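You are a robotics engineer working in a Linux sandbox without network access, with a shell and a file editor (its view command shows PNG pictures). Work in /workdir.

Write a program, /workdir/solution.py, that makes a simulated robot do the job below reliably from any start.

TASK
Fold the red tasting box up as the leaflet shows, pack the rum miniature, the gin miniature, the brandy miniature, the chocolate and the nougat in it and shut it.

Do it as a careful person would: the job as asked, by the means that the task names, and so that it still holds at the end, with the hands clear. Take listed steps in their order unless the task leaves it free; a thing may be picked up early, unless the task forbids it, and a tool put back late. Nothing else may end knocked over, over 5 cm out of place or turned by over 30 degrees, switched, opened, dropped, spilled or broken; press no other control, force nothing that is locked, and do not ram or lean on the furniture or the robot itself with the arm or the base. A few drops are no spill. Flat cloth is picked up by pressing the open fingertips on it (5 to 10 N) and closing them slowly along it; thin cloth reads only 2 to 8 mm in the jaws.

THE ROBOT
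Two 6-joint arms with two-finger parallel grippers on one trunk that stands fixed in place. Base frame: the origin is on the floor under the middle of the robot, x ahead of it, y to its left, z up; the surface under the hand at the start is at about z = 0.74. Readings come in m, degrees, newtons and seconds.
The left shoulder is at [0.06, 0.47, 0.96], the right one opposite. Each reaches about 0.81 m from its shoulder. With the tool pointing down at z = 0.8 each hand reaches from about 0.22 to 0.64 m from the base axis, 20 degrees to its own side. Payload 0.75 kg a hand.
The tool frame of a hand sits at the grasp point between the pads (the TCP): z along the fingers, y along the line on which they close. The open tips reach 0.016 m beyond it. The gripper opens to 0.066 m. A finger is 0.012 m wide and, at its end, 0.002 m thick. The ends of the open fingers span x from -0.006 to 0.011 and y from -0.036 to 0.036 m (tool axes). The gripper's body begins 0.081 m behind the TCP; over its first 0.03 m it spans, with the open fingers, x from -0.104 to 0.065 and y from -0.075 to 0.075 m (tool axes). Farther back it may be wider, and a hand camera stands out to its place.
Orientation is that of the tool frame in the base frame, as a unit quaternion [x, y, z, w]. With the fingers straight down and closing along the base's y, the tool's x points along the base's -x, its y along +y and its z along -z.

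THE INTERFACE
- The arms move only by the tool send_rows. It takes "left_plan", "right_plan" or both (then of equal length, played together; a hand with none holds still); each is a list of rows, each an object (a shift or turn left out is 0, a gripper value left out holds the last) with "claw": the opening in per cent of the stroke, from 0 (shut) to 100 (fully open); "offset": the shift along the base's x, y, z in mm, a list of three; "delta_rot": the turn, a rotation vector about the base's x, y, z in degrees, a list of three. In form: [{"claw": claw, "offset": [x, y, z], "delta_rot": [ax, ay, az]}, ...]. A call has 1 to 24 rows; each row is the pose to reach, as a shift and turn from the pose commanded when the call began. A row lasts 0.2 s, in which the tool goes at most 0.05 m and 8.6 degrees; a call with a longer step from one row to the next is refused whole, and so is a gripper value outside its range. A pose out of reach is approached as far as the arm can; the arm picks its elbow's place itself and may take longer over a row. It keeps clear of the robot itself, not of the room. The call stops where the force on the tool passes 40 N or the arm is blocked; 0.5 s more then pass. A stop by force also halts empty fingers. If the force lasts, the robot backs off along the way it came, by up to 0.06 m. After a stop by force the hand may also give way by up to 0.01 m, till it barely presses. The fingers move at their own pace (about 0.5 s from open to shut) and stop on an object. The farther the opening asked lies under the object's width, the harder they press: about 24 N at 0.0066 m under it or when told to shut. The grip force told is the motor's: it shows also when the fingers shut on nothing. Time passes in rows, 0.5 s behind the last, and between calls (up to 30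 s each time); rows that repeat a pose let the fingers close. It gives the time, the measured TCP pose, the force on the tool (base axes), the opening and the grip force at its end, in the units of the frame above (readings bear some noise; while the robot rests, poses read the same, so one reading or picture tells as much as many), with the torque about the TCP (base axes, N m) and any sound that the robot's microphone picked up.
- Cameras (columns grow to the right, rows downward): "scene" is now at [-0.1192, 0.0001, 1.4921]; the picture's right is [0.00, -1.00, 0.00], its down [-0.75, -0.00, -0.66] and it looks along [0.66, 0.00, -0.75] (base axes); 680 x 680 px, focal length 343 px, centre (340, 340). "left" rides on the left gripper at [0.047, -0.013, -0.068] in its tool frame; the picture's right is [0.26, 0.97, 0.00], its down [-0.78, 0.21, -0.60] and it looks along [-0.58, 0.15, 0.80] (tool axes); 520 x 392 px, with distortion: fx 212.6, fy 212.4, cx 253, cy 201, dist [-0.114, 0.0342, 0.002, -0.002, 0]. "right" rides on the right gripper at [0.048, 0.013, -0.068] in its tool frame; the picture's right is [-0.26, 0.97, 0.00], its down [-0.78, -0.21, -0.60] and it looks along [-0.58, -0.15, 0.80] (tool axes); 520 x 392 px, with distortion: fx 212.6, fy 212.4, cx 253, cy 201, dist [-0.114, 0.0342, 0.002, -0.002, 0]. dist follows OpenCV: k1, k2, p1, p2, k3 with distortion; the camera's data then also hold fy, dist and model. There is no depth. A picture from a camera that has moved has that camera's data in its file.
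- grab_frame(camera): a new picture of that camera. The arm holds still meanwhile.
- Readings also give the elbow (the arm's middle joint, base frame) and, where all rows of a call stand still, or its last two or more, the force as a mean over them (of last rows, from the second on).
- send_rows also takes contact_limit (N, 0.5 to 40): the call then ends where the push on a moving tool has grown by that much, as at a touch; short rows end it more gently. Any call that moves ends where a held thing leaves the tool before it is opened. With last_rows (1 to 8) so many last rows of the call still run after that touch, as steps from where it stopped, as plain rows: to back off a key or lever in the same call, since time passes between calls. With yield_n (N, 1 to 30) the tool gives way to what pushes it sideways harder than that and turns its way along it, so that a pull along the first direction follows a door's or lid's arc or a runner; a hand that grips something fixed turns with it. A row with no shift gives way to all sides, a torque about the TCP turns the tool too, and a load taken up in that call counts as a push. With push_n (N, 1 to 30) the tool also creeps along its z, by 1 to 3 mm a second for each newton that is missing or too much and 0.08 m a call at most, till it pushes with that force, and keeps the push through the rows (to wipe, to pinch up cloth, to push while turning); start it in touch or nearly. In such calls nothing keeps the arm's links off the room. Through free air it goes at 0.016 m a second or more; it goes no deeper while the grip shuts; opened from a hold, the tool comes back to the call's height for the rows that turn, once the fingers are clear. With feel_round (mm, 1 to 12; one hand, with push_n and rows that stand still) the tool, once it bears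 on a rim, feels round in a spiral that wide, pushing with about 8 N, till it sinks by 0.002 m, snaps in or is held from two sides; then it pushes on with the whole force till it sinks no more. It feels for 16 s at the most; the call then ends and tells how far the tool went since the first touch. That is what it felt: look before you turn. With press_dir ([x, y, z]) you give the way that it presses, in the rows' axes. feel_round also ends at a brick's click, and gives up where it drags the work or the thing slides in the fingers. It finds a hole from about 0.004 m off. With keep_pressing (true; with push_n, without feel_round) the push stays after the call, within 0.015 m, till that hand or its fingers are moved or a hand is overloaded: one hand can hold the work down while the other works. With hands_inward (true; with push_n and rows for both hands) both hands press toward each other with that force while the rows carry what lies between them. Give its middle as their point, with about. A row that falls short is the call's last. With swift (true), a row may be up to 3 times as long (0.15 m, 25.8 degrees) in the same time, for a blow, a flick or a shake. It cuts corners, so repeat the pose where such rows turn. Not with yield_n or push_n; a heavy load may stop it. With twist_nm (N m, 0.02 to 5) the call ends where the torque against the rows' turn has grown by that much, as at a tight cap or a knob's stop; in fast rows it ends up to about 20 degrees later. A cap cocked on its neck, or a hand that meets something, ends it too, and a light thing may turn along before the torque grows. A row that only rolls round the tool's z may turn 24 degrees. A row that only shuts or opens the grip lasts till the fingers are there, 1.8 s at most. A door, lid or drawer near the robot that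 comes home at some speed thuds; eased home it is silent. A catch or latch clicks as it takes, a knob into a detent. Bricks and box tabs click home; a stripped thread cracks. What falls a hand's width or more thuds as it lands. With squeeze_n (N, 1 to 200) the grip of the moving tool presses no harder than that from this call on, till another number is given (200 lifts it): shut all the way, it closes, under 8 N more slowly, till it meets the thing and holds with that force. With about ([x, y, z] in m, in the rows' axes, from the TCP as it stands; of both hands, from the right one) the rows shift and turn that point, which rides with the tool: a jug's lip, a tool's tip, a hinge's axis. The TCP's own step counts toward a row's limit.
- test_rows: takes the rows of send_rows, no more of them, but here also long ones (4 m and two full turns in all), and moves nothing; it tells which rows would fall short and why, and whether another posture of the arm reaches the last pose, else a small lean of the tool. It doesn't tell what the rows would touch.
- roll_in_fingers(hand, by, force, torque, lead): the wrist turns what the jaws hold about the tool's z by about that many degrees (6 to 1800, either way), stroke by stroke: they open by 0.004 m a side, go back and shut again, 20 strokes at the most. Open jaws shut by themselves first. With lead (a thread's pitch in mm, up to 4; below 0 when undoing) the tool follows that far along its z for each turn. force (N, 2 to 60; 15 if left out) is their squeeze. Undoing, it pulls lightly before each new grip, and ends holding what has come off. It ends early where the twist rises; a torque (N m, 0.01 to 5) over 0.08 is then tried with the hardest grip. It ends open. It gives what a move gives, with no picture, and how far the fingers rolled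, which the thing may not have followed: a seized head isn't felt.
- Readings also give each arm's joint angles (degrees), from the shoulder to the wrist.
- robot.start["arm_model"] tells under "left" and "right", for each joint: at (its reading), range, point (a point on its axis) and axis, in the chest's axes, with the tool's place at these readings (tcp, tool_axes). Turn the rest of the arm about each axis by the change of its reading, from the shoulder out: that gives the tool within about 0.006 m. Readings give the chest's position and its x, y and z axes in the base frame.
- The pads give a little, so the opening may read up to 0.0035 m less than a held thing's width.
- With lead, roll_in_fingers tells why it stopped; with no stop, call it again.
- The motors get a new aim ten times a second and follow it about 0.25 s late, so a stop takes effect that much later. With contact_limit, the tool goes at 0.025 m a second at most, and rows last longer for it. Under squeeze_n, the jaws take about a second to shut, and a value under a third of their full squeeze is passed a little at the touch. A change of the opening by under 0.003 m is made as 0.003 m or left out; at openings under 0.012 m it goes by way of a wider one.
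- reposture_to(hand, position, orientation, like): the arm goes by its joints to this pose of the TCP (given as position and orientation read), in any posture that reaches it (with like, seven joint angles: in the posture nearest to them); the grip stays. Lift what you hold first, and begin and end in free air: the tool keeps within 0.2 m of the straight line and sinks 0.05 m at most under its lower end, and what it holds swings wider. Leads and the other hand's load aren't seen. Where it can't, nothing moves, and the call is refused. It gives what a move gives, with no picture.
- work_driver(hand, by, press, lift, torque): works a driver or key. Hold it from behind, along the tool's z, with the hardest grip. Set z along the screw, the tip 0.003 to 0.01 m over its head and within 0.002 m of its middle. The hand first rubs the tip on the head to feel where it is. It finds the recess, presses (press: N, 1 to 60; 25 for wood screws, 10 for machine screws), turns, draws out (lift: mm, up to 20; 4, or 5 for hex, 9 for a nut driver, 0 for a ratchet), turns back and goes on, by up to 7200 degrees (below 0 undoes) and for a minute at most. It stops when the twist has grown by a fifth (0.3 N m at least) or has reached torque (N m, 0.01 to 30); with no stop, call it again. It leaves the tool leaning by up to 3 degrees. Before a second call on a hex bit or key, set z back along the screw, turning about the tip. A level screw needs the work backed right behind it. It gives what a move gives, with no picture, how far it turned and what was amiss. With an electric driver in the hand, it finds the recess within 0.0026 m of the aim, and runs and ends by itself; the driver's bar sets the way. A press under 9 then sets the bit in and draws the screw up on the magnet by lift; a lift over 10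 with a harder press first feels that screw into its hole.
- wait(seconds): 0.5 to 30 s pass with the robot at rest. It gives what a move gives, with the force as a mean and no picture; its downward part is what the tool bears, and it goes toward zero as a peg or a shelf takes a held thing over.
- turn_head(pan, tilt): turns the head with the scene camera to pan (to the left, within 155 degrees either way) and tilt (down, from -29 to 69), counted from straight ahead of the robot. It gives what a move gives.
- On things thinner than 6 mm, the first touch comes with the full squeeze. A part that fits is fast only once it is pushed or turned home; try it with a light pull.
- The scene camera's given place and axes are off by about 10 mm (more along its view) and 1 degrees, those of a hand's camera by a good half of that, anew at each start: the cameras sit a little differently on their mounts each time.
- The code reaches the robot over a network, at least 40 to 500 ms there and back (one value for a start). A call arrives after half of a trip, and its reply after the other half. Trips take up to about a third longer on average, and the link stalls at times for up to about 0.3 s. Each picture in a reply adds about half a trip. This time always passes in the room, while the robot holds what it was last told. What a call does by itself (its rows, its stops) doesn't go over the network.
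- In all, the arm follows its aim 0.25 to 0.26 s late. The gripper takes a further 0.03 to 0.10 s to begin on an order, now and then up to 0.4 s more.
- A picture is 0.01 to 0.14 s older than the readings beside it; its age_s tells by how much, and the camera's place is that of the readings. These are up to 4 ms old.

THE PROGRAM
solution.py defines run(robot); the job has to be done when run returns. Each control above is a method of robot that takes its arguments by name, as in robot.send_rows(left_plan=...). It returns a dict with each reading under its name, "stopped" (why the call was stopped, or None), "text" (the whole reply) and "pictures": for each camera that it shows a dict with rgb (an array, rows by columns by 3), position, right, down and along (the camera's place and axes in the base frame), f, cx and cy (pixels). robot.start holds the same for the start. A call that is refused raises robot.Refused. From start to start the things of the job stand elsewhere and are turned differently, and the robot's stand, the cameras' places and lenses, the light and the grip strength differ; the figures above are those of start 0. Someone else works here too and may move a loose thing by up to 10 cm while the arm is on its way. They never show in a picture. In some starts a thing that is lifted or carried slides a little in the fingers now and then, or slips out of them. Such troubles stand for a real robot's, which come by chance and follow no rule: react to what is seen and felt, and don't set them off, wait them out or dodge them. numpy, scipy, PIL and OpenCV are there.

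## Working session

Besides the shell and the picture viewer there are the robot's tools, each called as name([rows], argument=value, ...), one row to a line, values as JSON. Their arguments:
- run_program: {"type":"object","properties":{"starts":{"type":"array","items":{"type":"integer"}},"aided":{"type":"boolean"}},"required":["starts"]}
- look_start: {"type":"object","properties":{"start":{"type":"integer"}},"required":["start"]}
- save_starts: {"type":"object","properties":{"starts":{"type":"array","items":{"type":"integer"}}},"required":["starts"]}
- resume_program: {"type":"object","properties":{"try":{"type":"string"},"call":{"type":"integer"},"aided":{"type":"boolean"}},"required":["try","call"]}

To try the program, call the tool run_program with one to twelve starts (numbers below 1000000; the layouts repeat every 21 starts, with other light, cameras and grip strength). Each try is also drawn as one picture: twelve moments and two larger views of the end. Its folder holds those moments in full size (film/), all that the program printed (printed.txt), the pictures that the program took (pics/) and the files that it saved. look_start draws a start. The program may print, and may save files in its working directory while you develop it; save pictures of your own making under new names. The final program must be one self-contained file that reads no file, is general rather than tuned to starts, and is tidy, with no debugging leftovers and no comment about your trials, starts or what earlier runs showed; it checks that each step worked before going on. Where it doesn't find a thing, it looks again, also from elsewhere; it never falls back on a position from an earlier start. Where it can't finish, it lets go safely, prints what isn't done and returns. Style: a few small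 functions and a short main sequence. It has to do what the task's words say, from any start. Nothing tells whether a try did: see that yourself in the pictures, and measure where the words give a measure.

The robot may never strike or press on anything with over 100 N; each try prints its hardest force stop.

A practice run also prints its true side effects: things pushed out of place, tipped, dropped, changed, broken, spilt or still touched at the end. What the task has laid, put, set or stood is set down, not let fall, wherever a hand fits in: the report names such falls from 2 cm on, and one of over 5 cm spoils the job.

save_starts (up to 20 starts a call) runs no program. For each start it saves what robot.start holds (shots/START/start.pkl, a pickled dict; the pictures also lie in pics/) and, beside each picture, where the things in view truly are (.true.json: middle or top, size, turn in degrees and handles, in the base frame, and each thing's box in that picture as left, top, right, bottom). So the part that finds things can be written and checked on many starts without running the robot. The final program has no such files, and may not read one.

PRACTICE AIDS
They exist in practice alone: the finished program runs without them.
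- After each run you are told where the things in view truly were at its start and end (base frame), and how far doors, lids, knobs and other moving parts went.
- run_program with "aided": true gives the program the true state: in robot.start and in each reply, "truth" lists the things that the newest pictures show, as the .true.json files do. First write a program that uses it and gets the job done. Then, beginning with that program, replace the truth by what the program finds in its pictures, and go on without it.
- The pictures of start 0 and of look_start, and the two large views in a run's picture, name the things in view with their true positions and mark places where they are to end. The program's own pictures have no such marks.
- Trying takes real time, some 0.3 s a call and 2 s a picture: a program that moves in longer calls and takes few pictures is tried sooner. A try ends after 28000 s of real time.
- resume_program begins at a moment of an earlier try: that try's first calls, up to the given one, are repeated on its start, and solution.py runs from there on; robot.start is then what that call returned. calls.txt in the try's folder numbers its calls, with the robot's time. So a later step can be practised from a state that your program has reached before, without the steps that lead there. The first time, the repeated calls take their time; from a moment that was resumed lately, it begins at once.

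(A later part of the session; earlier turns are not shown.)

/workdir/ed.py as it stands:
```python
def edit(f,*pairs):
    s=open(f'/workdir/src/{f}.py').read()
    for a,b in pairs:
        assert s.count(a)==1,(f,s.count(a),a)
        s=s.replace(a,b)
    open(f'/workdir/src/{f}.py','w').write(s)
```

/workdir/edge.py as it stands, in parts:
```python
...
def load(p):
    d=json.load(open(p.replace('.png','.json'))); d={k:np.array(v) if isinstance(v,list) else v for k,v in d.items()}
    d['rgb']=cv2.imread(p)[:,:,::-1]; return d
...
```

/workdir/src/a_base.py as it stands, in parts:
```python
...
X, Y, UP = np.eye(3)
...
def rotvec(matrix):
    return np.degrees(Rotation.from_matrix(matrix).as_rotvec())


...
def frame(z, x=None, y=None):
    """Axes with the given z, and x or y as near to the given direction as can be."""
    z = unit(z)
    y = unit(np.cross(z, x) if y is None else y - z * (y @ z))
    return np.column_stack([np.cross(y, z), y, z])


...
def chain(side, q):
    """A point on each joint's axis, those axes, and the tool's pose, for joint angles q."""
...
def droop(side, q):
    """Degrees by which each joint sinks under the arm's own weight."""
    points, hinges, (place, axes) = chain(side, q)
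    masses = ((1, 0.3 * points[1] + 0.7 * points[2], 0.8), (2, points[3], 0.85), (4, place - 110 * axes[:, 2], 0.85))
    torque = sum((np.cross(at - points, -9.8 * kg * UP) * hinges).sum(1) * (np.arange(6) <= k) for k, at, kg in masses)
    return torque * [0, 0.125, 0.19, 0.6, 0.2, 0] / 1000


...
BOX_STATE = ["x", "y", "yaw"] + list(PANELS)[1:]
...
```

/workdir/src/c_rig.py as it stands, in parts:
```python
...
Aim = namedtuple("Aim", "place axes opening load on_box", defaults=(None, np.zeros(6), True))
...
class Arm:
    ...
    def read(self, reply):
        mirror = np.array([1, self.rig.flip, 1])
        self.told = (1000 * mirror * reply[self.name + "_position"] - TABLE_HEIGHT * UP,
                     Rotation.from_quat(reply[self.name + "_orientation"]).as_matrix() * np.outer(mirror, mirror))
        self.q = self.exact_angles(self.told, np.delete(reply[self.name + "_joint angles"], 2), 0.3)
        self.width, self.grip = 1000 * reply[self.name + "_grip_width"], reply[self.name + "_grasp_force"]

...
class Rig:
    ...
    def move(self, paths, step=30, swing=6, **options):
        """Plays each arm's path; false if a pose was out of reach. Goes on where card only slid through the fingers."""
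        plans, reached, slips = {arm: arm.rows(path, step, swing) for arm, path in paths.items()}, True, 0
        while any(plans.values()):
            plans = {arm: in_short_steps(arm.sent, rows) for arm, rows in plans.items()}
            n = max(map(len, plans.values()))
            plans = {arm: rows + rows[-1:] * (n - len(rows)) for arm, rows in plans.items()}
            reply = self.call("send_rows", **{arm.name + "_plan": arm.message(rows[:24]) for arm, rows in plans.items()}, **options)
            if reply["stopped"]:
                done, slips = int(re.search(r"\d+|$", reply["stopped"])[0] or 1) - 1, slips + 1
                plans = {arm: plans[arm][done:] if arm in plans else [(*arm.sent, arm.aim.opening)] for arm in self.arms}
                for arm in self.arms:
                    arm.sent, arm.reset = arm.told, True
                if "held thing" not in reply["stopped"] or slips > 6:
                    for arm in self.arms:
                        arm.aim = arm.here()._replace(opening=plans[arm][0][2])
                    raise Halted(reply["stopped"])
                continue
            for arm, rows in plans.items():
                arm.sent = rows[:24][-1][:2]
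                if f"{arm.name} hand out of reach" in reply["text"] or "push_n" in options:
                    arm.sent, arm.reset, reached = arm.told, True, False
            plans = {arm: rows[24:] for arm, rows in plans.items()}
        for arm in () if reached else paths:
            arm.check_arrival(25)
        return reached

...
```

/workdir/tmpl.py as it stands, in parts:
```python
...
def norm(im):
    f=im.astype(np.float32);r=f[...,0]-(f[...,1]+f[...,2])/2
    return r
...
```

```bash
cd /workdir && ./t5 085_start2 765 840 | cut -c1-260
```

```text
765 put<carry L[-23 54 62] e[0 -1 -1] F[1 -2 -2] w59.8 g0 | ri90 in89 ba41 ns89 nw80 fs89 | 390 15 1 
766 FIT s 356/410 0.99 box [392.4 12.2 1.2] err [2.4 -2.8 0.2] fr88/89 ri95/90 in93/89 ba41/41 li1/0 fl88 ns90/89 nfe89 nw82/80 fs89 ffe88 fw82
767 SIGHT nougat [344.8 62.6 181.2 3.] moved [1. -2. 0.] err [2.8 -3.4 179.2] score 1.24 tilt 0
769 FIT s 446/510 0.97 box [392.7 12.2 1.4] err [2.7 -2.8 0.4] fr88/89 ri95/90 in93 ba41/41 li1/0 fl88/81 ns90 nfe89 nw82/80 fs89 ffe88 fw82/82
775 swing_lid_over L[-84 257 96] e[1 2 -2] F[-2 1 2] w66.0 g0 | fr90 ri90 in89 ba41 fl81 ns89 nw80 fs89 | 390 15 1 
777 swing_lid_over L[-81 19 149] e[0 3 1] F[-1 7 0] w66.0 g0 | fr90 ri90 in89 ba90 li25 fl81 ns89 nw80 fs89 | 390 15 1 
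778 swing_lid_over L[-81 15 148] e[-1 -1 0] F[-1 5 1] w66.0 g0 | fr90 ri90 in89 ba90 li26 fl81 ns89 nw80 fs89 | 390 15 1 
779 swing_lid_over R[0 -141 83] e[-1 -1 -6] F[4 2 -2] | fr89 ri90 in89 ba90 li26 fl81 ns89 nw80 | 390 15 1 
780 tuck_wings L[-80 5 137] e[1 0 1] F[-1 6 0] w66.0 g0 | fr89 ri90 in89 ba90 li33 fl81 ns89 nw80 | 390 15 1 
781 FIT s 248/299 0.96 box [392.9 11.3 0.4] err [2.9 -3.7 -0.6] fr88/89 ri95/90 in93/89 ba90/90 li33/33 fl88/81 ns90/89 nfe89 nw88/80 fs89 ffe88 fw82
785 tuck_wings<attempt L[-78 5 140] e[-5 -3 1] F[-1 -4 -1] w48.3 g1 R[104 -6 122] e[4 -4 -2] F[11 4 -2] | ri90 li34 fl81 ns89 nw96 fs89 fw100 | 390 14 1 
786 tuck_wings<attempt L[-74 -6 130] e[-1 -2 2] F[-3 3 2] w48.3 g0 R[104 -16 110] e[5 -5 -2] F[9 1 -3] | ri90 li41 fl81 ns89 nw106 fs89 fw98 | 390 14 1 
787 tuck_wings<attempt L[-74 -16 117] e[-1 -2 1] F[-3 7 3] w48.3 g1 R[105 -26 95] e[6 -6 -4] F[4 -2 0] | fr89 ri90 in89 li49 fl81 ns89 nw106 fs89 fw96 | 389 14 2 
788 tuck_wings<attempt L[-73 -24 104] e[0 -2 1] F[-3 8 4] w48.3 g2 R[105 -32 80] e[6 -6 -5] F[4 -1 0] | fr89 ri90 in89 li56 fl81 ns89 nw106 fs89 fw94 | 389 15 2 
789 tuck_wings<attempt L[-80 -25 98] e[1 0 -1] F[1 0 3] w66.0 g0 R[125 -86 134] e[2 1 -3] F[6 3 -2] | fr89 ri90 in89 li57 fl81 ns89 nw87 fw87 | 389 15 3 
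790 FIT s 230/313 0.94 box [392. 11.6 2.1] err [3. -3.4 -0.9] fr88/89 ri95/90 in93/89 ba90 li57/57 fl88/81 ns90/89 nfe89 nw90/87 fs89 ffe88 fw87/87
793 hand_lid_over R[30 -43 114] e[0 1 1] F[4 5 1] w34.7 g0 | fr89 ri90 in89 li57 fl81 ns89 nw87 fw87 | 389 15 3 
794 hand_lid_over L[-76 105 148] e[0 -2 2] F[1 -3 -1] w66.0 g0 | fr89 ri90 in89 li57 fl81 nw87 fs89 fw87 | 389 15 3 
797 hand_lid_over L[32 103 37] e[2 0 1] F[-2 1 1] w51.7 g0 | fr89 ri90 in89 ba90 li57 fl81 fw87 | 389 15 3 
798 FIT s 302/387 0.99 box [391.4 11.3 1.9] err [2.4 -3.7 -1.1] fr88/89 ri96/90 in93/89 ba90/90 li58/57 fl88/81 ns90 nfe89 nw90 fs89 ffe88 fw87/87
800 hand_lid_over L[30 84 35] e[0 1 -1] F[-3 4 1] w51.7 g0 | fr89 ri90 in89 ba90 li57 fl81 fw87 | 389 15 3 
801 tuck_flap R[30 -49 98] e[0 0 -2] F[5 7 0] w35.0 g1 | fr89 ri90 in89 ba90 li65 fl81 fw87 | 389 15 3 
802 tuck_flap<attempt L[32 83 36] e[2 0 0] F[-4 8 1] w51.7 g0 R[31 -47 92] e[1 -2 -2] F[3 -1 0] w24.2 g1 | fr89 ri90 in89 ba90 li69 fl114 fw87 | 389 15 3 
803 tuck_flap R[31 -51 78] e[1 4 12] F[-1 -3 1] w24.8 g1 | fr89 ri90 in89 ba90 li74 fl108 fw87 | 389 15 3 !! STOP r5 r: the held thing left the tool
804 tuck_flap L[36 82 38] e[5 0 2] F[-2 5 -1] w51.7 g0 R[32 -50 73] e[2 4 7] F[0 -1 2] w27.4 g1 | fr89 ri90 in89 ba90 li75 fl115 fs89 fw87 | 389 14 2 
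805 tuck_flap<attempt L[37 81 39] e[6 -2 3] F[1 0 0] w51.7 g0 R[32 -60 82] e[2 6 10] F[-5 -4 2] w45.1 g1 | fr89 ri90 in89 ba90 li74 fl95 fs89 fw87 | 389 12 2 
806 tuck_flap R[33 -56 80] e[3 12 30] F[-3 -1 27] w44.4 g0 | fr89 ri90 in89 ba86 li79 fl89 fs89 fw87 | 389 12 2 
807 wait<tuck_flap R[33 -56 80] e[3 12 30] F[-2 0 27] w44.4 g0 | fr89 ri90 in89 ba86 li79 fl89 fs89 fw87 | 389 12 2 
808 tuck_flap R[35 -42 123] e[5 5 11] F[7 7 0] w38.9 g0 | ri90 in89 ba88 li59 fl81 fs89 fw87 | 389 12 2 
809 tuck_flap R[35 -46 110] e[5 3 9] F[6 6 0] w32.9 g0 | fr89 ri90 in89 ba88 li61 fl84 fw87 | 389 12 2 
810 tuck_flap<attempt L[36 81 39] e[5 -1 3] F[-1 6 -1] w51.7 g0 R[36 -41 105] e[6 4 11] F[5 1 0] w23.7 g1 | fr89 ri90 in89 ba89 li63 fl122 fw87 | 389 12 2 
811 tuck_flap R[36 -50 78] e[6 4 12] F[0 -1 4] w25.3 g2 | fr89 ri90 in89 ba90 li74 fl119 fs89 fw87 | 389 12 2 
812 tuck_flap<attempt L[36 80 41] e[6 -3 4] F[0 0 -1] w51.7 g0 R[33 -61 83] e[3 5 11] F[-4 -4 2] w45.3 g0 | fr89 ri90 in89 ba90 li74 fl95 fs89 fw87 | 389 12 2 
813 tuck_flap R[34 -58 81] e[3 10 30] F[-3 -3 27] w44.6 g0 | fr89 ri90 in89 ba86 li79 fl89 fs89 fw87 | 389 12 2 
814 wait<tuck_flap R[34 -58 81] e[3 10 30] F[-4 -3 28] w44.9 g0 | fr89 ri90 in89 ba86 li79 fl89 fs89 fw87 | 389 12 2 
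815 tuck_flap R[34 -40 124] e[4 6 12] F[7 9 0] w38.4 g0 | ri90 in89 ba88 li59 fl81 fs89 fw87 | 389 11 2 
816 tuck_flap R[34 -47 111] e[4 3 10] F[5 7 -1] w32.7 g0 | fr89 ri90 in89 ba88 li61 fl83 fw87 | 389 11 2 
817 tuck_flap<attempt L[37 81 41] e[6 -2 5] F[-1 5 -1] w51.7 g0 R[36 -42 107] e[5 3 13] F[5 2 0] w26.0 g1 | fr89 ri90 in89 ba88 li63 fl117 fw87 | 389 11 2 
818 tuck_flap R[34 -51 77] e[4 3 10] F[0 -2 3] w26.9 g1 | fr89 ri90 in89 ba90 li74 fl118 fs89 fw87 | 389 11 2 
819 tuck_flap<attempt L[36 79 42] e[6 -4 6] F[2 -1 -1] w51.7 g0 R[34 -60 82] e[3 6 10] F[-4 -4 2] w44.9 g1 | fr89 ri90 in89 ba90 li74 fl95 fs89 fw87 | 389 10 2 
820 tuck_flap R[34 -56 80] e[4 11 29] F[-2 -1 28] w44.2 g0 | fr89 ri90 in89 ba86 li79 fl89 fs89 fw87 | 389 10 2 
821 wait<tuck_flap R[34 -56 80] e[4 11 29] F[-3 -1 28] w44.2 g0 | fr89 ri90 in89 ba86 li79 fl89 fs89 fw87 | 389 10 2 
822 tuck_flap R[34 -40 124] e[4 6 12] F[6 7 -1] w38.6 g0 | ri90 in89 ba87 li60 fl81 fs89 fw87 | 389 10 2 
823 attempt L[37 197 150] e[7 -6 14] F[4 -2 -1] w51.7 g0 | fr89 ri90 in89 li57 fl81 nw87 fs89 fw87 | 389 10 2 
830 FAILED follow<attempt the box is out of sight
837 FAILED follow<attempt the box is out of sight
ENDED the box is out of sight
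```

```bash
cd /workdir && ls runs/085_start2 | grep -v jpg; sed -n 801,806p runs/085_start2/calls.txt | cut -c1-400; python3 - <<'E'
import pickle,numpy as np
L=pickle.load(open('runs/085_start2/log.pkl','rb'))
for n,c,r,x,a in L:
    if 802<=n<=804: print(n,c,r['text'][:900]); print(a['right'][1][0], a['left'][1][0])
E
grep -h "stopped in" runs/08[2-5]*/trace.txt | sed 's/.*!! //' | sed 's/row [0-9]* of [0-9]*//; s/row [0-9]*//' | cut -c1-90 | sort | uniq -c | sort -rn | head
```

```text
calls.txt
ck0.pkl
ck1.pkl
ck2.pkl
ck3.pkl
ck4.pkl
ck5.pkl
ck6.pkl
ck7.pkl
ck8.pkl
film
film.png
log.pkl
pics
printed.txt
solution.py
trace.txt
801 1752.1 s send_rows
802 1754.3 s send_rows
803 1756.3 s send_rows
804 1758.8 s send_rows
805 1761.0 s send_rows
806 1763.5 s send_rows
802 tuck_flap<shut<attempt t: 1754.3
left_position: [0.4151, 0.108, 0.7857]
left_orientation: [0.7, -0.685, 0.143, 0.145]
left_wrist_force: [-3.9, 7.5, 1.1]
left_mean force: [-3.47, 6.94, 1.43]
left_wrist_torque: [0.01, 0.0, 0.06]
left_grip_width: 0.0517
left_grasp_force: 0.0
left_joint angles: [38.5, 36.6, 0.0, 94.3, 30.6, 37.9, 107.0]
left_elbow: [0.2379, 0.329, 1.1651]
right_position: [0.4255, -0.0397, 0.8442]
right_orientation: [-0.033, 0.966, 0.256, -0.001]
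right_wrist_force: [2.7, -0.5, 0.4]
right_mean force: [3.51, 0.05, 0.25]
right_wrist_torque: [-0.18, 0.05, 0.06]
right_grip_width: 0.0242
right_grasp_force: 1.4
right_joint angles: [41.9, 38.1, 0.0, 80.2, 31.7, 46.4, 18.8]
right_elbow: [0.2331, -0.3151, 1.159]
left joints allow a turn about the tool's z of: [280.0, -70.0]
right joints allow a turn about the tool's z of: [150.0, -190.0]
chest position: [-0.0002, -0.0002, 0.9598]
chest axes: [[1.0, 0.0, 0.0]
[430.08785228 -36.60622813 132.36162176] [417.46293872 101.24721219  53.51864167]
803 work<tuck_flap<shut t: 1756.3
left_position: [0.4152, 0.108, 0.7857]
left_orientation: [0.699, -0.685, 0.143, 0.146]
left_wrist_force: [0.8, -0.3, -0.4]
left_wrist_torque: [-0.01, 0.01, 0.06]
left_grip_width: 0.0517
left_grasp_force: 0.1
left_joint angles: [38.5, 36.7, 0.0, 94.2, 30.6, 37.9, 107.1]
left_elbow: [0.2379, 0.329, 1.1651]
right_position: [0.4258, -0.0441, 0.8301]
right_orientation: [-0.033, 0.962, 0.271, -0.002]
right_wrist_force: [-0.8, -2.7, 0.7]
right_wrist_torque: [0.05, -0.06, 0.04]
right_grip_width: 0.0248
right_grasp_force: 1.3
right_joint angles: [41.0, 38.7, 0.0, 82.6, 36.0, 43.9, 13.8]
right_elbow: [0.2369, -0.316, 1.157]
right joints allow a turn about the tool's z of: [160.0, -190.0]
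chest position: [-0.0002, -0.0002, 0.9598]
chest axes: [[1.0, 0.0, 0.0], [0.0, 1.0, 0.0], [0.0, 0.0, 1.0]]
head pan, tilt: [2.3, 45.5]
stopped in row 5 (right hand): the held thing left the tool; the com
[425.61123831 -31.4074847  125.35691139] [414.95729673  95.53499388  56.07378533]
804 work<tuck_flap<shut t: 1758.8
left_position: [0.4185, 0.107, 0.7878]
left_orientation: [0.7, -0.684, 0.147, 0.146]
left_wrist_force: [-1.9, 4.8, -1.3]
left_wrist_torque: [0.06, -0.01, 0.01]
left_grip_width: 0.0517
left_grasp_force: 0.1
left_joint angles: [38.3, 36.6, 0.0, 93.8, 30.7, 38.0, 107.0]
left_elbow: [0.2379, 0.329, 1.1651]
right_position: [0.4267, -0.0436, 0.8249]
right_orientation: [-0.034, 0.952, 0.305, 0.006]
right_wrist_force: [0.3, -1.2, 2.4]
right_wrist_torque: [-0.09, 0.13, 0.04]
right_grip_width: 0.0274
right_grasp_force: 0.9
right_joint angles: [40.1, 38.7, 0.0, 85.6, 44.1, 40.3, 5.3]
right_elbow: [0.239, -0.319, 1.1569]
left joints allow a turn about the tool's z of: [280.0, -70.0]
right joints allow a turn about the tool's z of: [170.0, -180.0]
chest position: [-0.0002, -0.0002, 0.9598]
chest axes: [[1.0, 0.0, 0.0], [0.0, 1.0, 0.0], [0.0, 0.0, 1.0]]
head pan, tilt: [2.3, 45.5]
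[425.8 -44.1  90.1] [415.2 108.   45.7]
     10 stopped in  (right hand): the held thing left the tool; the commanded pose is now the meas
      6 stopped in  (right hand): the force on the tool passed its limit at 40 N (the readings are
      6 stopped in  (left hand): the held thing left the tool; the commanded pose is now the measu
      4 stopped in  (right hand): the force on the tool passed its limit at 47 N (the readings are
      4 stopped in  (left hand): the arm was blocked (hand on the other arm); the commanded pose i
      3 stopped in  (right hand): the force on the tool passed its limit at 49 N (the readings are
      3 stopped in  (right hand): the force on the tool passed its limit at 48 N (the readings are
      3 stopped in  (right hand): the force on the tool passed its limit at 45 N (the readings are
      3 stopped in  (left hand): the force on the tool passed its limit at 40 N (the readings are 
      2 stopped in  (right hand): the force on the tool passed its limit at 46 N (the readings are
```

```bash
cd /workdir && cat > stp.py <<'E'
import pickle,numpy as np,glob,re,sys
sys.path.insert(0,'.')
src=open('src/a_base.py').read(); G={}; exec(src,G)
np.set_printoptions(precision=1,suppress=True,linewidth=200)
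for f in sorted(glob.glob('runs/08[0-9]_*/log.pkl')):
    L=pickle.load(open(f,'rb'))
    for i,(n,c,r,x,a) in enumerate(L):
        if r.get('stopped'):
            m=re.search('stopped in.*',r['text'])
            print(f[5:-8],n,c[:40],m[0][:230] if m else r['stopped'])
E
python3 stp.py | cut -c1-300 | awk '{k=$0; sub(/.*hand\): /,"",k); k=substr(k,1,25); if (c[k]++<12) print}'
```

```text
080_start0 431 work<roll_over<fold_front stopped in row 4 (left hand): the held thing left the tool; the commanded pose is now the measured one
080_start1 370 work<roll_over<fold_front stopped in row 4 (right hand): the held thing left the tool; the commanded pose is now the measured one
080_start1 521 work<let_go<fold_up stopped in row 5 (left hand): the held thing left the tool; the commanded pose is now the measured one
080_start1 625 go<travel<carry stopped in row 1 (right hand): the held thing left the tool; the commanded pose is now the measured one
080_start5 395 work<press_tabs<latch stopped in row 12 (left hand): the force on the tool passed its limit at 41 N (the readings are from after the stop); the commanded pose is now the measured one
080_start5 467 work<press_tabs<latch stopped in row 2 (left hand): the force on the tool passed its limit at 40 N (the readings are from after the stop); the commanded pose is now the measured one
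080_start5 478 work<press_tabs<latch stopped in row 12 (left hand): the force on the tool passed its limit at 41 N (the readings are from after the stop); the commanded pose is now the measured one
080_start5 490 work<press_tabs<latch stopped in row 10 (left hand): the force on the tool passed its limit at 41 N (the readings are from after the stop); the commanded pose is now the measured one
080_start5 506 go<travel<hold_down stopped in row 10 (left hand): the arm was blocked (hand on the other arm); the commanded pose is now the measured one
080_start9 105 go<take<carry stopped in row 2 (left hand): the held thing left the tool; the commanded pose is now the measured one
080_start9 727 go<travel<carry stopped in row 7 (left hand): the held thing left the tool; the commanded pose is now the measured one
082_start21 78 go<travel<carry stopped in row 19 (right hand): the held thing left the tool; the commanded pose is now the measured one
082_start21 456 work<let_go<fold_up stopped in row 6 (right hand): the held thing left the tool; the commanded pose is now the measured one
082_start32 256 work<fold_ear<fold_ears stopped in row 23 (right hand): the held thing left the tool; the commanded pose is now the measured one
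082_start7 108 bring<fold_up<fold_sides stopped in row 3 (left hand): the arm was blocked (hand on the other arm); the commanded pose is now the measured one
083_start14 319 work<roll_over<fold_front stopped in row 3 (right hand): the held thing left the tool; the commanded pose is now the measured one
083_start14 326 work<pinch_wall<latch stopped in row 4 (right hand): the held thing left the tool; the commanded pose is now the measured one
083_start16 81 go<lift<take stopped in row 2 (left hand): the held thing left the tool; the commanded pose is now the measured one
083_start18 501 work<prise<fold_up stopped in row 7 (right hand): the force on the tool passed its limit at 43 N (the readings are from after the stop); the commanded pose is now the measured one
083_start7 440 work<set_down<withdraw stopped in row 2 (right hand): the force on the tool changed by as much as was asked; the commanded pose now lies on the row's line, as far along as the tool got
084_start16 562 work<press_tabs<g stopped in row 5 (right hand): the force on the tool passed its limit at 41 N (the readings are from after the stop); the commanded pose is now the measured one
084_start16 634 go<travel<hold_down stopped in row 10 (left hand): the arm was blocked (hand on the other arm); the commanded pose is now the measured one
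084_start27 406 go<travel<hold_down stopped in row 10 (right hand): the arm was blocked (hand on the other arm); the commanded pose is now the measured one
084_start27 446 work<press_tabs<g stopped in row 4 (left hand): the force on the tool passed its limit at 40 N (the readings are from after the stop); the commanded pose is now the measured one
084_start27 694 go<settle<press_tabs stopped in row 1 (right hand): the arm was blocked (hand on something outside); the commanded pose is now the measured one
084_start30 50 go<settle<lift stopped in row 1 (right hand): the force on the tool passed its limit at 41 N (the readings are from after the stop); the commanded pose is now the measured one
084_start30 64 go<settle<lift stopped in row 1 (right hand): the force on the tool passed its limit at 46 N (the readings are from after the stop); the commanded pose is now the measured one
084_start30 98 work<lift<take stopped in row 1 (right hand): the force on the tool passed its limit at 40 N (the readings are from after the stop); the commanded pose is now the measured one
084_start30 99 work<set_down<carry stopped in row 1 (right hand): the force on the tool changed by as much as was asked; the commanded pose now lies on the row's line, as far along as the tool got
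084_start30 118 work<put<carry stopped in row 1 (right hand): the force on the tool passed its limit at 56 N (the readings are from after the stop); the commanded pose is now the measured one
084_start30 191 work<prise<fold_up stopped in row 6 (right hand): the force on the tool passed its limit at 49 N (the readings are from after the stop); the commanded pose is now the measured one
084_start34 364 go<astride<raise_front stopped in row 8 (left hand): the arm was blocked (hand on the other arm); the commanded pose is now the measured one
084_start34 442 go<travel<hold_down stopped in row 10 (left hand): the arm was blocked (hand on the other arm); the commanded pose is now the measured one
084_start34 585 go<astride<raise_front stopped in row 5 (right hand): the arm was blocked; the commanded pose is now the measured one
```

```bash
cd /workdir && for s in 080_start1:625 080_start9:105 080_start9:727 082_start21:78 082_start21:456 083_start16:81 080_start1:521 082_start32:256 083_start14:319 080_start1:370 085_start13:39 085_start33:725; do r=${s%:*}; n=${s#*:}; echo "== $s"; awk -v a=$((n-1)) -v b=$((n+3)) '$1>=a && $1<=b && $2!="FIT" && $2!="FAILED" && $2!="SIGHT"' runs/$r/trace.txt | sed 's/|.*//' | cut -c1-170; done
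```

```text
== 080_start1:625
624 go<take<carry  R[175 -454 26] e[0 -1 0] F[0 0 -3] w42.1 g0 
625 go<travel<carry  R[177 -455 31] e[231 -435 -35] F[1 0 0] w0.0 g25 
626 go<travel<carry  L[-68 396 250] e[0 -2 6] F[0 0 -1] w66.0 g0 R[10 -127 82] e[63 -107 16] F[-3 -4 0] w0.0 g26 
627 go<travel<carry  L[-67 396 250] e[1 -2 6] F[0 0 -2] w66.0 g0 R[-49 -22 76] e[5 -2 10] F[-2 -5 1] w0.0 g25 
628 work<let_go<set_down  R[-48 -20 79] e[1 2 1] F[-1 0 -2] w66.0 g0 
== 080_start9:105
104 work<take<carry  L[42 438 10] e[-1 1 -2] F[1 -2 1] w37.8 g7 
105 go<take<carry  L[44 434 33] e[1 -2 2] F[0 1 -2] w31.1 g0 
106 go<take<carry  L[46 432 36] e[2 -4 5] F[-1 0 -2] w16.0 g0 R[-84 -229 248] e[-2 0 4] F[0 -1 -2] w65.9 g0 
107 work<let_go<set_down  L[45 431 43] e[0 0 -1] F[0 1 -4] w65.9 g0 
108 work<let_go<set_down  L[45 432 104] e[-1 0 1] F[0 1 -3] w65.9 g0 
== 080_start9:727
726 go<take<carry  L[-43 397 28] e[3 0 2] F[-1 0 -4] w35.1 g7 
727 go<travel<carry  L[-44 396 160] e[-24 347 94] F[1 0 -3] w22.7 g0 
728 go<travel<carry  L[-23 41 147] e[1 -4 81] F[0 -1 2] w0.0 g12 R[-68 -425 250] e[-1 1 6] F[0 0 -1] w64.3 g0 
729 go<travel<carry  L[-23 41 71] e[1 -4 5] F[0 0 2] w0.0 g12 R[-68 -425 251] e[-1 1 7] F[0 0 -2] w64.3 g0 
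730 work<let_go<set_down  L[-22 41 73] e[0 0 -1] F[-1 3 0] w65.9 g0 
== 082_start21:78
77 go<lift<take  L[278 332 27] e[2 0 1] F[0 1 -4] w41.5 g24 
78 go<travel<carry  L[294 392 37] e[-15 -49 11] F[1 -1 0] w0.0 g13 
79 go<travel<carry  R[-244 -179 254] e[3 -2 10] F[0 0 -2] w65.6 g0 L[314 440 29] e[0 -1 3] F[0 -1 2] w0.0 g13 
80 work<let_go<set_down  L[317 437 34] e[3 -3 3] F[-1 -1 -3] w65.6 g0 
81 work<let_go<set_down  L[316 439 94] e[2 -1 3] F[-1 0 -2] w65.6 g0 
== 082_start21:456
455 wait<prise<fold_up  L[111 210 17] e[0 0 0] F[6 -1 26] w36.7 g11 
456 work<let_go<fold_up  L[111 209 23] e[0 -1 -6] F[0 1 0] w21.9 g0 
457 work<let_go<fold_up  R[-39 -444 250] e[1 -1 6] F[-1 0 -3] w66.0 g0 L[114 207 35] e[3 -3 7] F[0 -1 -4] w66.0 g0 
458 work<let_go<fold_up  L[116 206 82] e[4 -4 8] F[-1 0 -3] w66.0 g0 
459 go<travel<fold_up  L[122 207 70] e[5 -3 9] F[-6 3 0] w50.0 g0 
== 083_start16:81
80 work<lift<take  L[-250 456 6] e[-1 -1 -1] F[3 -1 0] w35.7 g9 
81 go<lift<take  L[-246 457 30] e[3 0 4] F[0 1 -1] w25.8 g0 
82 go<lift<take  L[-242 456 32] e[7 -1 6] F[0 1 -2] w5.7 g0 R[-53 -289 248] e[-1 1 4] F[-1 0 -2] w66.1 g0 
83 work<let_go<set_down  L[-241 455 34] e[1 -1 0] F[-1 0 -3] w65.7 g0 
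84 work<let_go<set_down  L[-242 457 93] e[-1 1 -2] F[-1 0 -2] w65.7 g0 
== 080_start1:521
520 wait<prise<fold_up  L[-110 210 18] e[1 0 1] F[-5 2 22] w37.2 g11 
521 work<let_go<fold_up  L[-107 209 19] e[3 0 -10] F[1 1 -3] w23.1 g0 
522 work<let_go<fold_up  L[-106 208 36] e[4 -2 7] F[5 -3 -3] w66.0 g0 R[-108 -445 245] e[14 -11 1] F[0 -1 -2] w66.0 g0 
523 work<let_go<fold_up  L[-106 207 82] e[4 -2 8] F[0 0 -2] w66.0 g0 
524 go<travel<fold_up  L[-112 207 70] e[5 -3 9] F[3 -3 -2] w48.9 g0 
== 082_start32:256
255 work<fold_ear<fold_ears  R[114 -107 46] e[8 1 14] F[6 5 5] w1.6 g20 
256 work<fold_ear<fold_ears  R[83 -40 47] e[-1 3 15] F[-2 -2 4] w0.0 g15 
257 work<fold_ear<fold_ears  L[9 201 3] e[-1 1 0] F[-1 3 11] w65.6 g0 R[87 -37 48] e[3 6 16] F[-7 -7 0] w0.0 g16 
258 wait<fold_ear<fold_ears  L[9 201 3] e[-1 1 0] F[-2 2 12] w65.6 g0 
259 work<fold_ear<fold_ears  R[71 -68 46] e[4 5 13] F[7 7 -2] w0.0 g15 
== 083_start14:319
318 work<roll_over<fold_front  R[60 -67 42] e[0 1 -3] F[-3 -3 6] w43.7 g0 
319 work<roll_over<fold_front  R[61 -67 31] e[1 0 -3] F[2 4 1] w37.5 g1 
320 work<roll_over<fold_front  L[2 12 5] e[2 -3 2] F[0 0 11] w39.7 g0 R[61 -68 32] e[1 -1 -3] F[-1 0 2] w37.8 g1 
321 work<let_go<roll_over  L[4 8 8] e[2 -4 1] F[0 -1 -2] w0.0 g26 
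322 work<let_go<roll_over  L[7 7 118] e[4 -5 11] F[0 1 -3] w0.0 g26 
== 080_start1:370
369 go<travel<roll_over  L[-91 117 100] e[1 -1 1] F[1 -4 -2] w0.0 g26 
370 work<roll_over<fold_front  R[59 -68 17] e[-1 -2 -4] F[-2 -2 0] w34.8 g4 
371 work<roll_over<fold_front  L[-91 116 104] e[1 -2 5] F[1 -2 -2] w0.0 g26 R[61 -66 19] e[1 0 -1] F[-4 -4 0] w35.1 g4 
372 work<press_tabs<latch  R[65 -68 20] e[4 4 6] F[-1 -2 1] w25.5 g9 
373 work<press_tabs<latch  R[64 -69 20] e[4 3 6] F[-2 -3 0] w13.3 g22 
== 085_start13:39
38 go<settle<lift  R[-65 -324 34] e[0 -1 -1] F[1 0 2] w66.0 g0 
39 go<settle<lift  R[-65 -323 28] e[0 0 17] F[-1 2 4] w65.5 g0 
40 work<let_go<set_down  R[-62 -323 33] e[3 0 3] F[0 0 -3] w66.0 g0 
41 work<let_go<set_down  R[-61 -323 93] e[4 0 3] F[-1 0 -3] w66.0 g0 
42 go<travel<step_aside  L[-18 501 246] e[2 0 1] F[-2 2 0] w66.0 g0 
== 085_start33:725
724 go<lift<take  L[-59 432 28] e[3 1 2] F[-1 0 -2] w35.7 g5 
725 go<travel<carry  L[-58 410 178] e[-77 368 112] F[1 0 1] w16.7 g0 
726 go<travel<carry  L[-16 225 182] e[-34 177 116] F[-3 2 0] w0.0 g7 R[-73 -434 250] e[1 -1 6] F[2 0 -2] w66.0 g0 
727 go<travel<carry  L[27 44 145] e[4 -1 79] F[0 0 2] w0.0 g7 R[-72 -434 251] e[1 0 7] F[1 0 -1] w66.0 g0 
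728 go<travel<carry  L[27 44 72] e[3 -1 6] F[0 0 1] w0.0 g8 R[-72 -434 251] e[1 0 7] F[2 0 -1] w66.0 g0 
```

```bash
cd /workdir && cat > stp.py <<'E'
import pickle,numpy as np,glob,re,sys
src=open('src/a_base.py').read(); G={}; exec(src,G); globals().update(G)
np.set_printoptions(precision=1,suppress=True,linewidth=200)
from collections import defaultdict
out=defaultdict(list)
for f in sorted(glob.glob('runs/08[2-5]_*/log.pkl')):
    L=pickle.load(open(f,'rb'))
    tr=open(f.replace('log.pkl','trace.txt')).read()
    flip=int(re.search(r'flip (-?1)',tr)[1])
    lines={int(l.split()[0]):l for l in tr.split('\n') if l[:1].isdigit() and ' e[' in l}
    for i,(n,c,r,x,a) in enumerate(L[:-3]):
        kind=None
        if r.get('stopped'): kind=r['stopped'].split('): ')[-1][:28]
        elif 'out of reach' in r['text']: kind='OOR'
        elif c.startswith('bring') and i>1 and L[i-1][1].startswith('bring') and L[i+1][1].startswith('bring') and not L[i+2][1].startswith('bring'): kind='push'
        if not kind: continue
        for name in ('left','right'):
            side=flip*(1 if name=='left' else -1)
            if kind=='OOR' and f'{name} hand out of reach' not in r['text']: continue
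            q=np.delete(r[name+'_joint angles'],2)
            p0,R0=chain(side,q)[2]; p1,R1=chain(side,q-droop(side,q))[2]
            # first go that moves this arm
            for j in range(i+1,min(i+12,len(L)-1)):
                if L[j][2].get('stopped') or 'out of reach' in L[j][2]['text']: break
                tag='LR'[side<0]
                if L[j][1].startswith('go<') and f' {tag}[' in lines.get(L[j][0],''):
                    aim=L[j][4][name][0]; xx=L[j][3]; nb=len(BOX_STATE); k=(len(xx)-nb-6)//2; er=xx[nb+(k if name=='right' else 0):][:k]
                    qq=np.delete(L[j][2][name+'_joint angles'],2)
                    p,R=chain(side,qq+er[:6])[2]; e=p+er[6:9]-aim[0]
                    if np.linalg.norm(e)>25: continue
                    own=f'({name} hand)' in (r.get('stopped') or '') or not r.get('stopped')
                    out[kind,own].append(np.r_[e*[1,side,1],rotvec(R@aim[1].T)*[side,1,side],(p1-p0)*[1,side,1],rotvec(R1@R0.T)*[side,1,side]]); break
for k,v in out.items():
    v=np.array(v); print(k,len(v)); print('   err',v[:,:6].mean(0),'sd',v[:,:6].std(0),' droop',v[:,6:].mean(0),' resid sd',(v[:,:6]-v[:,6:]).std(0))
E
python3 stp.py
```

```text
('push', True) 475
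   err [-1.5  0.2 -1.8  0.3 -0.1 -0.2] sd [11.7  9.   2.9  0.7  0.9  1. ]  droop [ 5.5 -5.  11.9 -1.2 -1.3  0. ]  resid sd [11.6  8.9  3.5  0.8  0.9  1. ]
('the held thing left the tool', False) 10
   err [ 1.8 -1.1  7.  -0.3 -0.9  0. ] sd [2.8 2.  3.  0.4 0.4 0.2]  droop [ 3.3 -1.5  7.3 -0.4 -1.2  0. ]  resid sd [2.4 0.9 2.3 0.2 0.3 0.2]
('the held thing left the tool', True) 13
   err [ 3.7 -2.   7.2 -0.4 -0.5 -0.1] sd [1.6 1.7 3.5 0.6 0.9 0.3]  droop [ 5.  -2.8  9.  -0.7 -1.2 -0. ]  resid sd [1.6 1.  1.9 0.6 1.  0.3]
('the force on the tool passed', False) 28
   err [ 2.2 -1.2  5.6 -0.3 -0.6 -0. ] sd [1.  1.8 4.3 0.5 0.5 0.2]  droop [ 3.1 -2.   8.8 -0.6 -1.1 -0. ]  resid sd [1.  1.  1.9 0.4 0.5 0.2]
('the force on the tool passed', True) 23
   err [ 4.8 -3.6  6.8 -0.8 -0.7  0.2] sd [1.6 2.6 4.3 0.5 0.8 1.3]  droop [ 4.7 -4.5  9.  -1.  -1.  -0. ]  resid sd [1.4 1.4 1.1 0.6 0.7 1.3]
('the force on the tool change', False) 2
   err [ 1.4 -1.4  8.2  0.3 -1.1 -0.1] sd [0.4 1.  5.7 0.2 0.5 0. ]  droop [ 2.5 -2.3 10.3 -1.  -1.  -0. ]  resid sd [1.1 0.7 1.7 0.9 0.7 0. ]
('the force on the tool change', True) 2
   err [ 5.1 -2.3  9.1 -0.9 -0.6  0.1] sd [0.4 2.8 7.9 0.4 0.5 0. ]  droop [ 4.5 -3.4  9.9 -0.9 -1.1 -0. ]  resid sd [0.7 0.1 0.8 0.3 0.3 0. ]
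('the arm was blocked (hand on', True) 5
   err [ 2.8 -1.9 11.2 -1.2  0.6 -0.6] sd [ 3.9  2.7 10.6  0.7  0.8  0.3]  droop [ 4.1 -4.8 13.9 -1.4 -1.1  0.1]  resid sd [ 3.5  2.7 10.3  0.7  1.   0.3]
('the arm was blocked (hand on', False) 4
   err [ 6.8 -4.2 14.6  0.8 -1.9  1.1] sd [7.3 4.2 2.9 0.5 0.4 1.9]  droop [ 3.5 -5.5 14.3 -1.6 -1.   0. ]  resid sd [7.1 3.8 2.2 0.4 0.5 1.9]
('OOR', True) 6
   err [ 3.3  1.7  7.4 -0.4 -0.9  0.2] sd [5.  3.2 7.9 0.5 0.8 1. ]  droop [ 3.2 -4.8 15.4 -1.6 -1.  -0. ]  resid sd [4.4 3.8 8.7 0.6 0.8 1.1]
('the arm was blocked; the com', False) 1
   err [-3.8 -8.4 13.9 -0.8  0.1 -1.8] sd [0. 0. 0. 0. 0. 0.]  droop [ 4.  -4.7 11.2 -1.3 -1.   0.1]  resid sd [0. 0. 0. 0. 0. 0.]
('the arm was blocked; the com', True) 1
   err [ 5.2 -4.9 11.8  1.3 -1.1  1. ] sd [0. 0. 0. 0. 0. 0.]  droop [ 4.1 -4.7 15.7 -1.5 -1.3 -0. ]  resid sd [0. 0. 0. 0. 0. 0.]
```

```bash
cd /workdir && python3 pic_at.py 085_start2:769 085_start2:830 085_start2:837 && cat pic_at.py | head -30
```

```text
085_start2:769 runs/085_start2/pics/809_scene.png
085_start2:830 runs/085_start2/pics/870_scene.png
085_start2:837 runs/085_start2/pics/877_scene.png
"""pic_at(run, n): the program's pictures grabbed at about dev call n -> list of paths"""
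import glob
def grabs(run):
    calls=[l.split() for l in open(run+'/calls.txt')]; g=[int(c[0]) for c in calls if c[-1]=='grab_frame']
    pics=[p for p in sorted(glob.glob(run+'/pics/*.png'),key=lambda p:int(p.split('/')[-1].split('_')[0])) if not p.split('/')[-1].startswith('000_')]
    return dict(zip(g,pics))
if __name__=='__main__':
    import sys,cv2,numpy as np
    ims=[]
    for a in sys.argv[1:]:
        r,n=a.split(':'); G=grabs('runs/'+r); p=G[min(G,key=lambda g:abs(g-int(n)))]; print(a,p); im=cv2.imread(p)
        ims.append(cv2.resize(im[170:470,140:540],(520,392)) if 'scene' in p else im[::-1,::-1])
    ims+=[ims[0]*0]*(-len(ims)%3 if len(ims)>3 else 0)
    cv2.imwrite('v/a.png',np.vstack([np.hstack(ims[i:i+3]) for i in range(0,len(ims),3)]))
```

View /workdir/v/a.png

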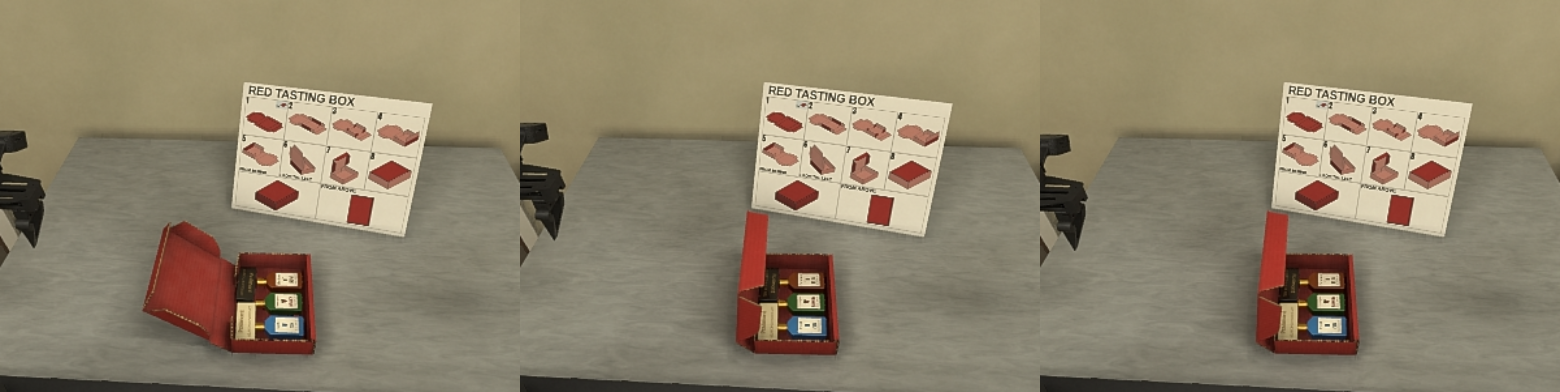

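```bash
cd /workdir && python3 - <<'E'
from ed import edit
edit('c_rig',
('''        self.sent = chain(self.side, self.q - droop(self.side, self.q))[2][0], frame(-UP, x=-X)
        self.aim, self.lead, self.seen_at, self.reset = Aim(*self.told, self.width, on_box=False), np.zeros(6), self.q, False
''','''        self.take_stock(1)
        self.sent, self.reset = (self.sent[0], frame(-UP, x=-X)), False
        self.aim, self.lead, self.seen_at = Aim(*self.told, self.width, on_box=False), np.zeros(6), self.q
'''),
('''    def exact_angles(self''','''    def take_stock(self, sag):
        """Guesses the commanded pose, which the robot has changed, from the readings and a share of the droop."""
        self.sent, self.reset = chain(self.side, self.q - sag * droop(self.side, self.q))[2], True

    def exact_angles(self'''),
('''                    arm.sent, arm.reset = arm.told, True
''','''                    arm.take_stock(0.8)
'''),
('''                    arm.sent, arm.reset, reached = arm.told, True, False
''','''                    arm.take_stock(0 if "push_n" in options else 0.5)
                    reached = False
'''))
E
./t5 085_start0 104 200 | grep -v "^[0-9]* go<" | cut -c1-200 | head -70
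```

```text
104 FIT s 264/265 1.00 box [391.5 -130.4 41.9] err [-3.5 -5.4 -1.1] 
107 FIT s 204/204 0.99 box [391.5 -130.4 41.9] err [-3.5 -5.4 -1.1] 
111 FIT s 265/265 1.00 box [410. -126.5 42.4] err [-4. -5.5 -0.6] 
113 FIT s 237/237 1.00 box [410. -126.5 42.4] err [-4. -5.5 -0.6] 
117 FIT s 261/261 1.00 box [408.2 -126.2 42.3] err [-3.8 -6.2 -0.7] 
119 FIT s 223/223 1.00 box [408.2 -126.2 42.3] err [-3.8 -6.2 -0.7] 
123 FIT s 252/252 1.00 box [407.9 -125.2 42.3] err [-3.1 -6.2 -0.7] 
125 FIT s 221/221 0.99 box [407.9 -125.2 42.3] err [-3.1 -6.2 -0.7] 
129 FIT s 255/255 1.00 box [408.2 -124.5 42.4] err [-3.8 -5.5 -0.6] 
131 FIT s 223/224 0.99 box [408.2 -124.5 42.4] err [-3.8 -5.5 -0.6] 
135 FIT s 247/247 1.00 box [406.6 -123.6 42.3] err [-3.4 -5.6 -0.7] 
137 FIT s 221/221 0.99 box [406.5 -123.6 42.3] err [-3.5 -5.6 -0.7] 
141 FIT s 245/245 1.00 box [406.6 -122. 42.3] err [-3.4 -6. -0.7] 
143 FIT s 223/223 1.00 box [406.5 -122. 42.3] err [-3.5 -6. -0.7] 
147 FIT s 243/243 1.00 box [407.3 -120.2 42.4] err [-3.7 -6.2 -0.6] 
149 FIT s 223/223 1.00 box [407.3 -120.2 42.4] err [-3.7 -6.2 -0.6] 
153 FIT s 241/241 1.00 box [406.4 -118.7 42.4] err [-3.6 -5.7 -0.6] 
153 FAILED bring the box won't slide to its place
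160 FIT s 281/281 1.00 box [406.4 -118.7 42.4] err [-3.6 -5.7 -0.6] 
164 FIT s 166/166 0.99 box [406.4 -118.7 42.4] err [-3.6 -5.7 -0.6] 
169 FIT s 285/285 1.00 box [420.1 -127.6 30.1] err [-3.9 -5.6 -0.9] 
172 FIT s 196/196 0.99 box [420.1 -127.6 30.1] err [-3.9 -5.6 -0.9] 
176 FIT s 312/312 1.00 box [421.9 -117.9 21.2] err [-4.1 -5.9 -0.8] 
179 FIT s 264/264 1.00 box [421.9 -117.9 21.2] err [-4.1 -5.9 -0.8] 
183 FIT s 315/315 1.00 box [424. -117.6 18.] err [-4. -6.6 -1.] 
186 FIT s 281/281 1.00 box [424. -117.6 18.] err [-4. -6.6 -1.] 
190 FIT s 332/332 1.00 box [426.7 -119. 12.5] err [-3.3 -6. -0.5] 
193 FIT s 275/275 1.00 box [426.7 -119. 12.5] err [-3.3 -6. -0.5] 
197 FIT s 317/317 0.98 box [431. -113.8 8.7] err [-4. -5.8 -0.3] 
200 FIT s 311/311 0.99 box [431. -113.7 8.7] err [-4. -5.7 -0.3] 
```

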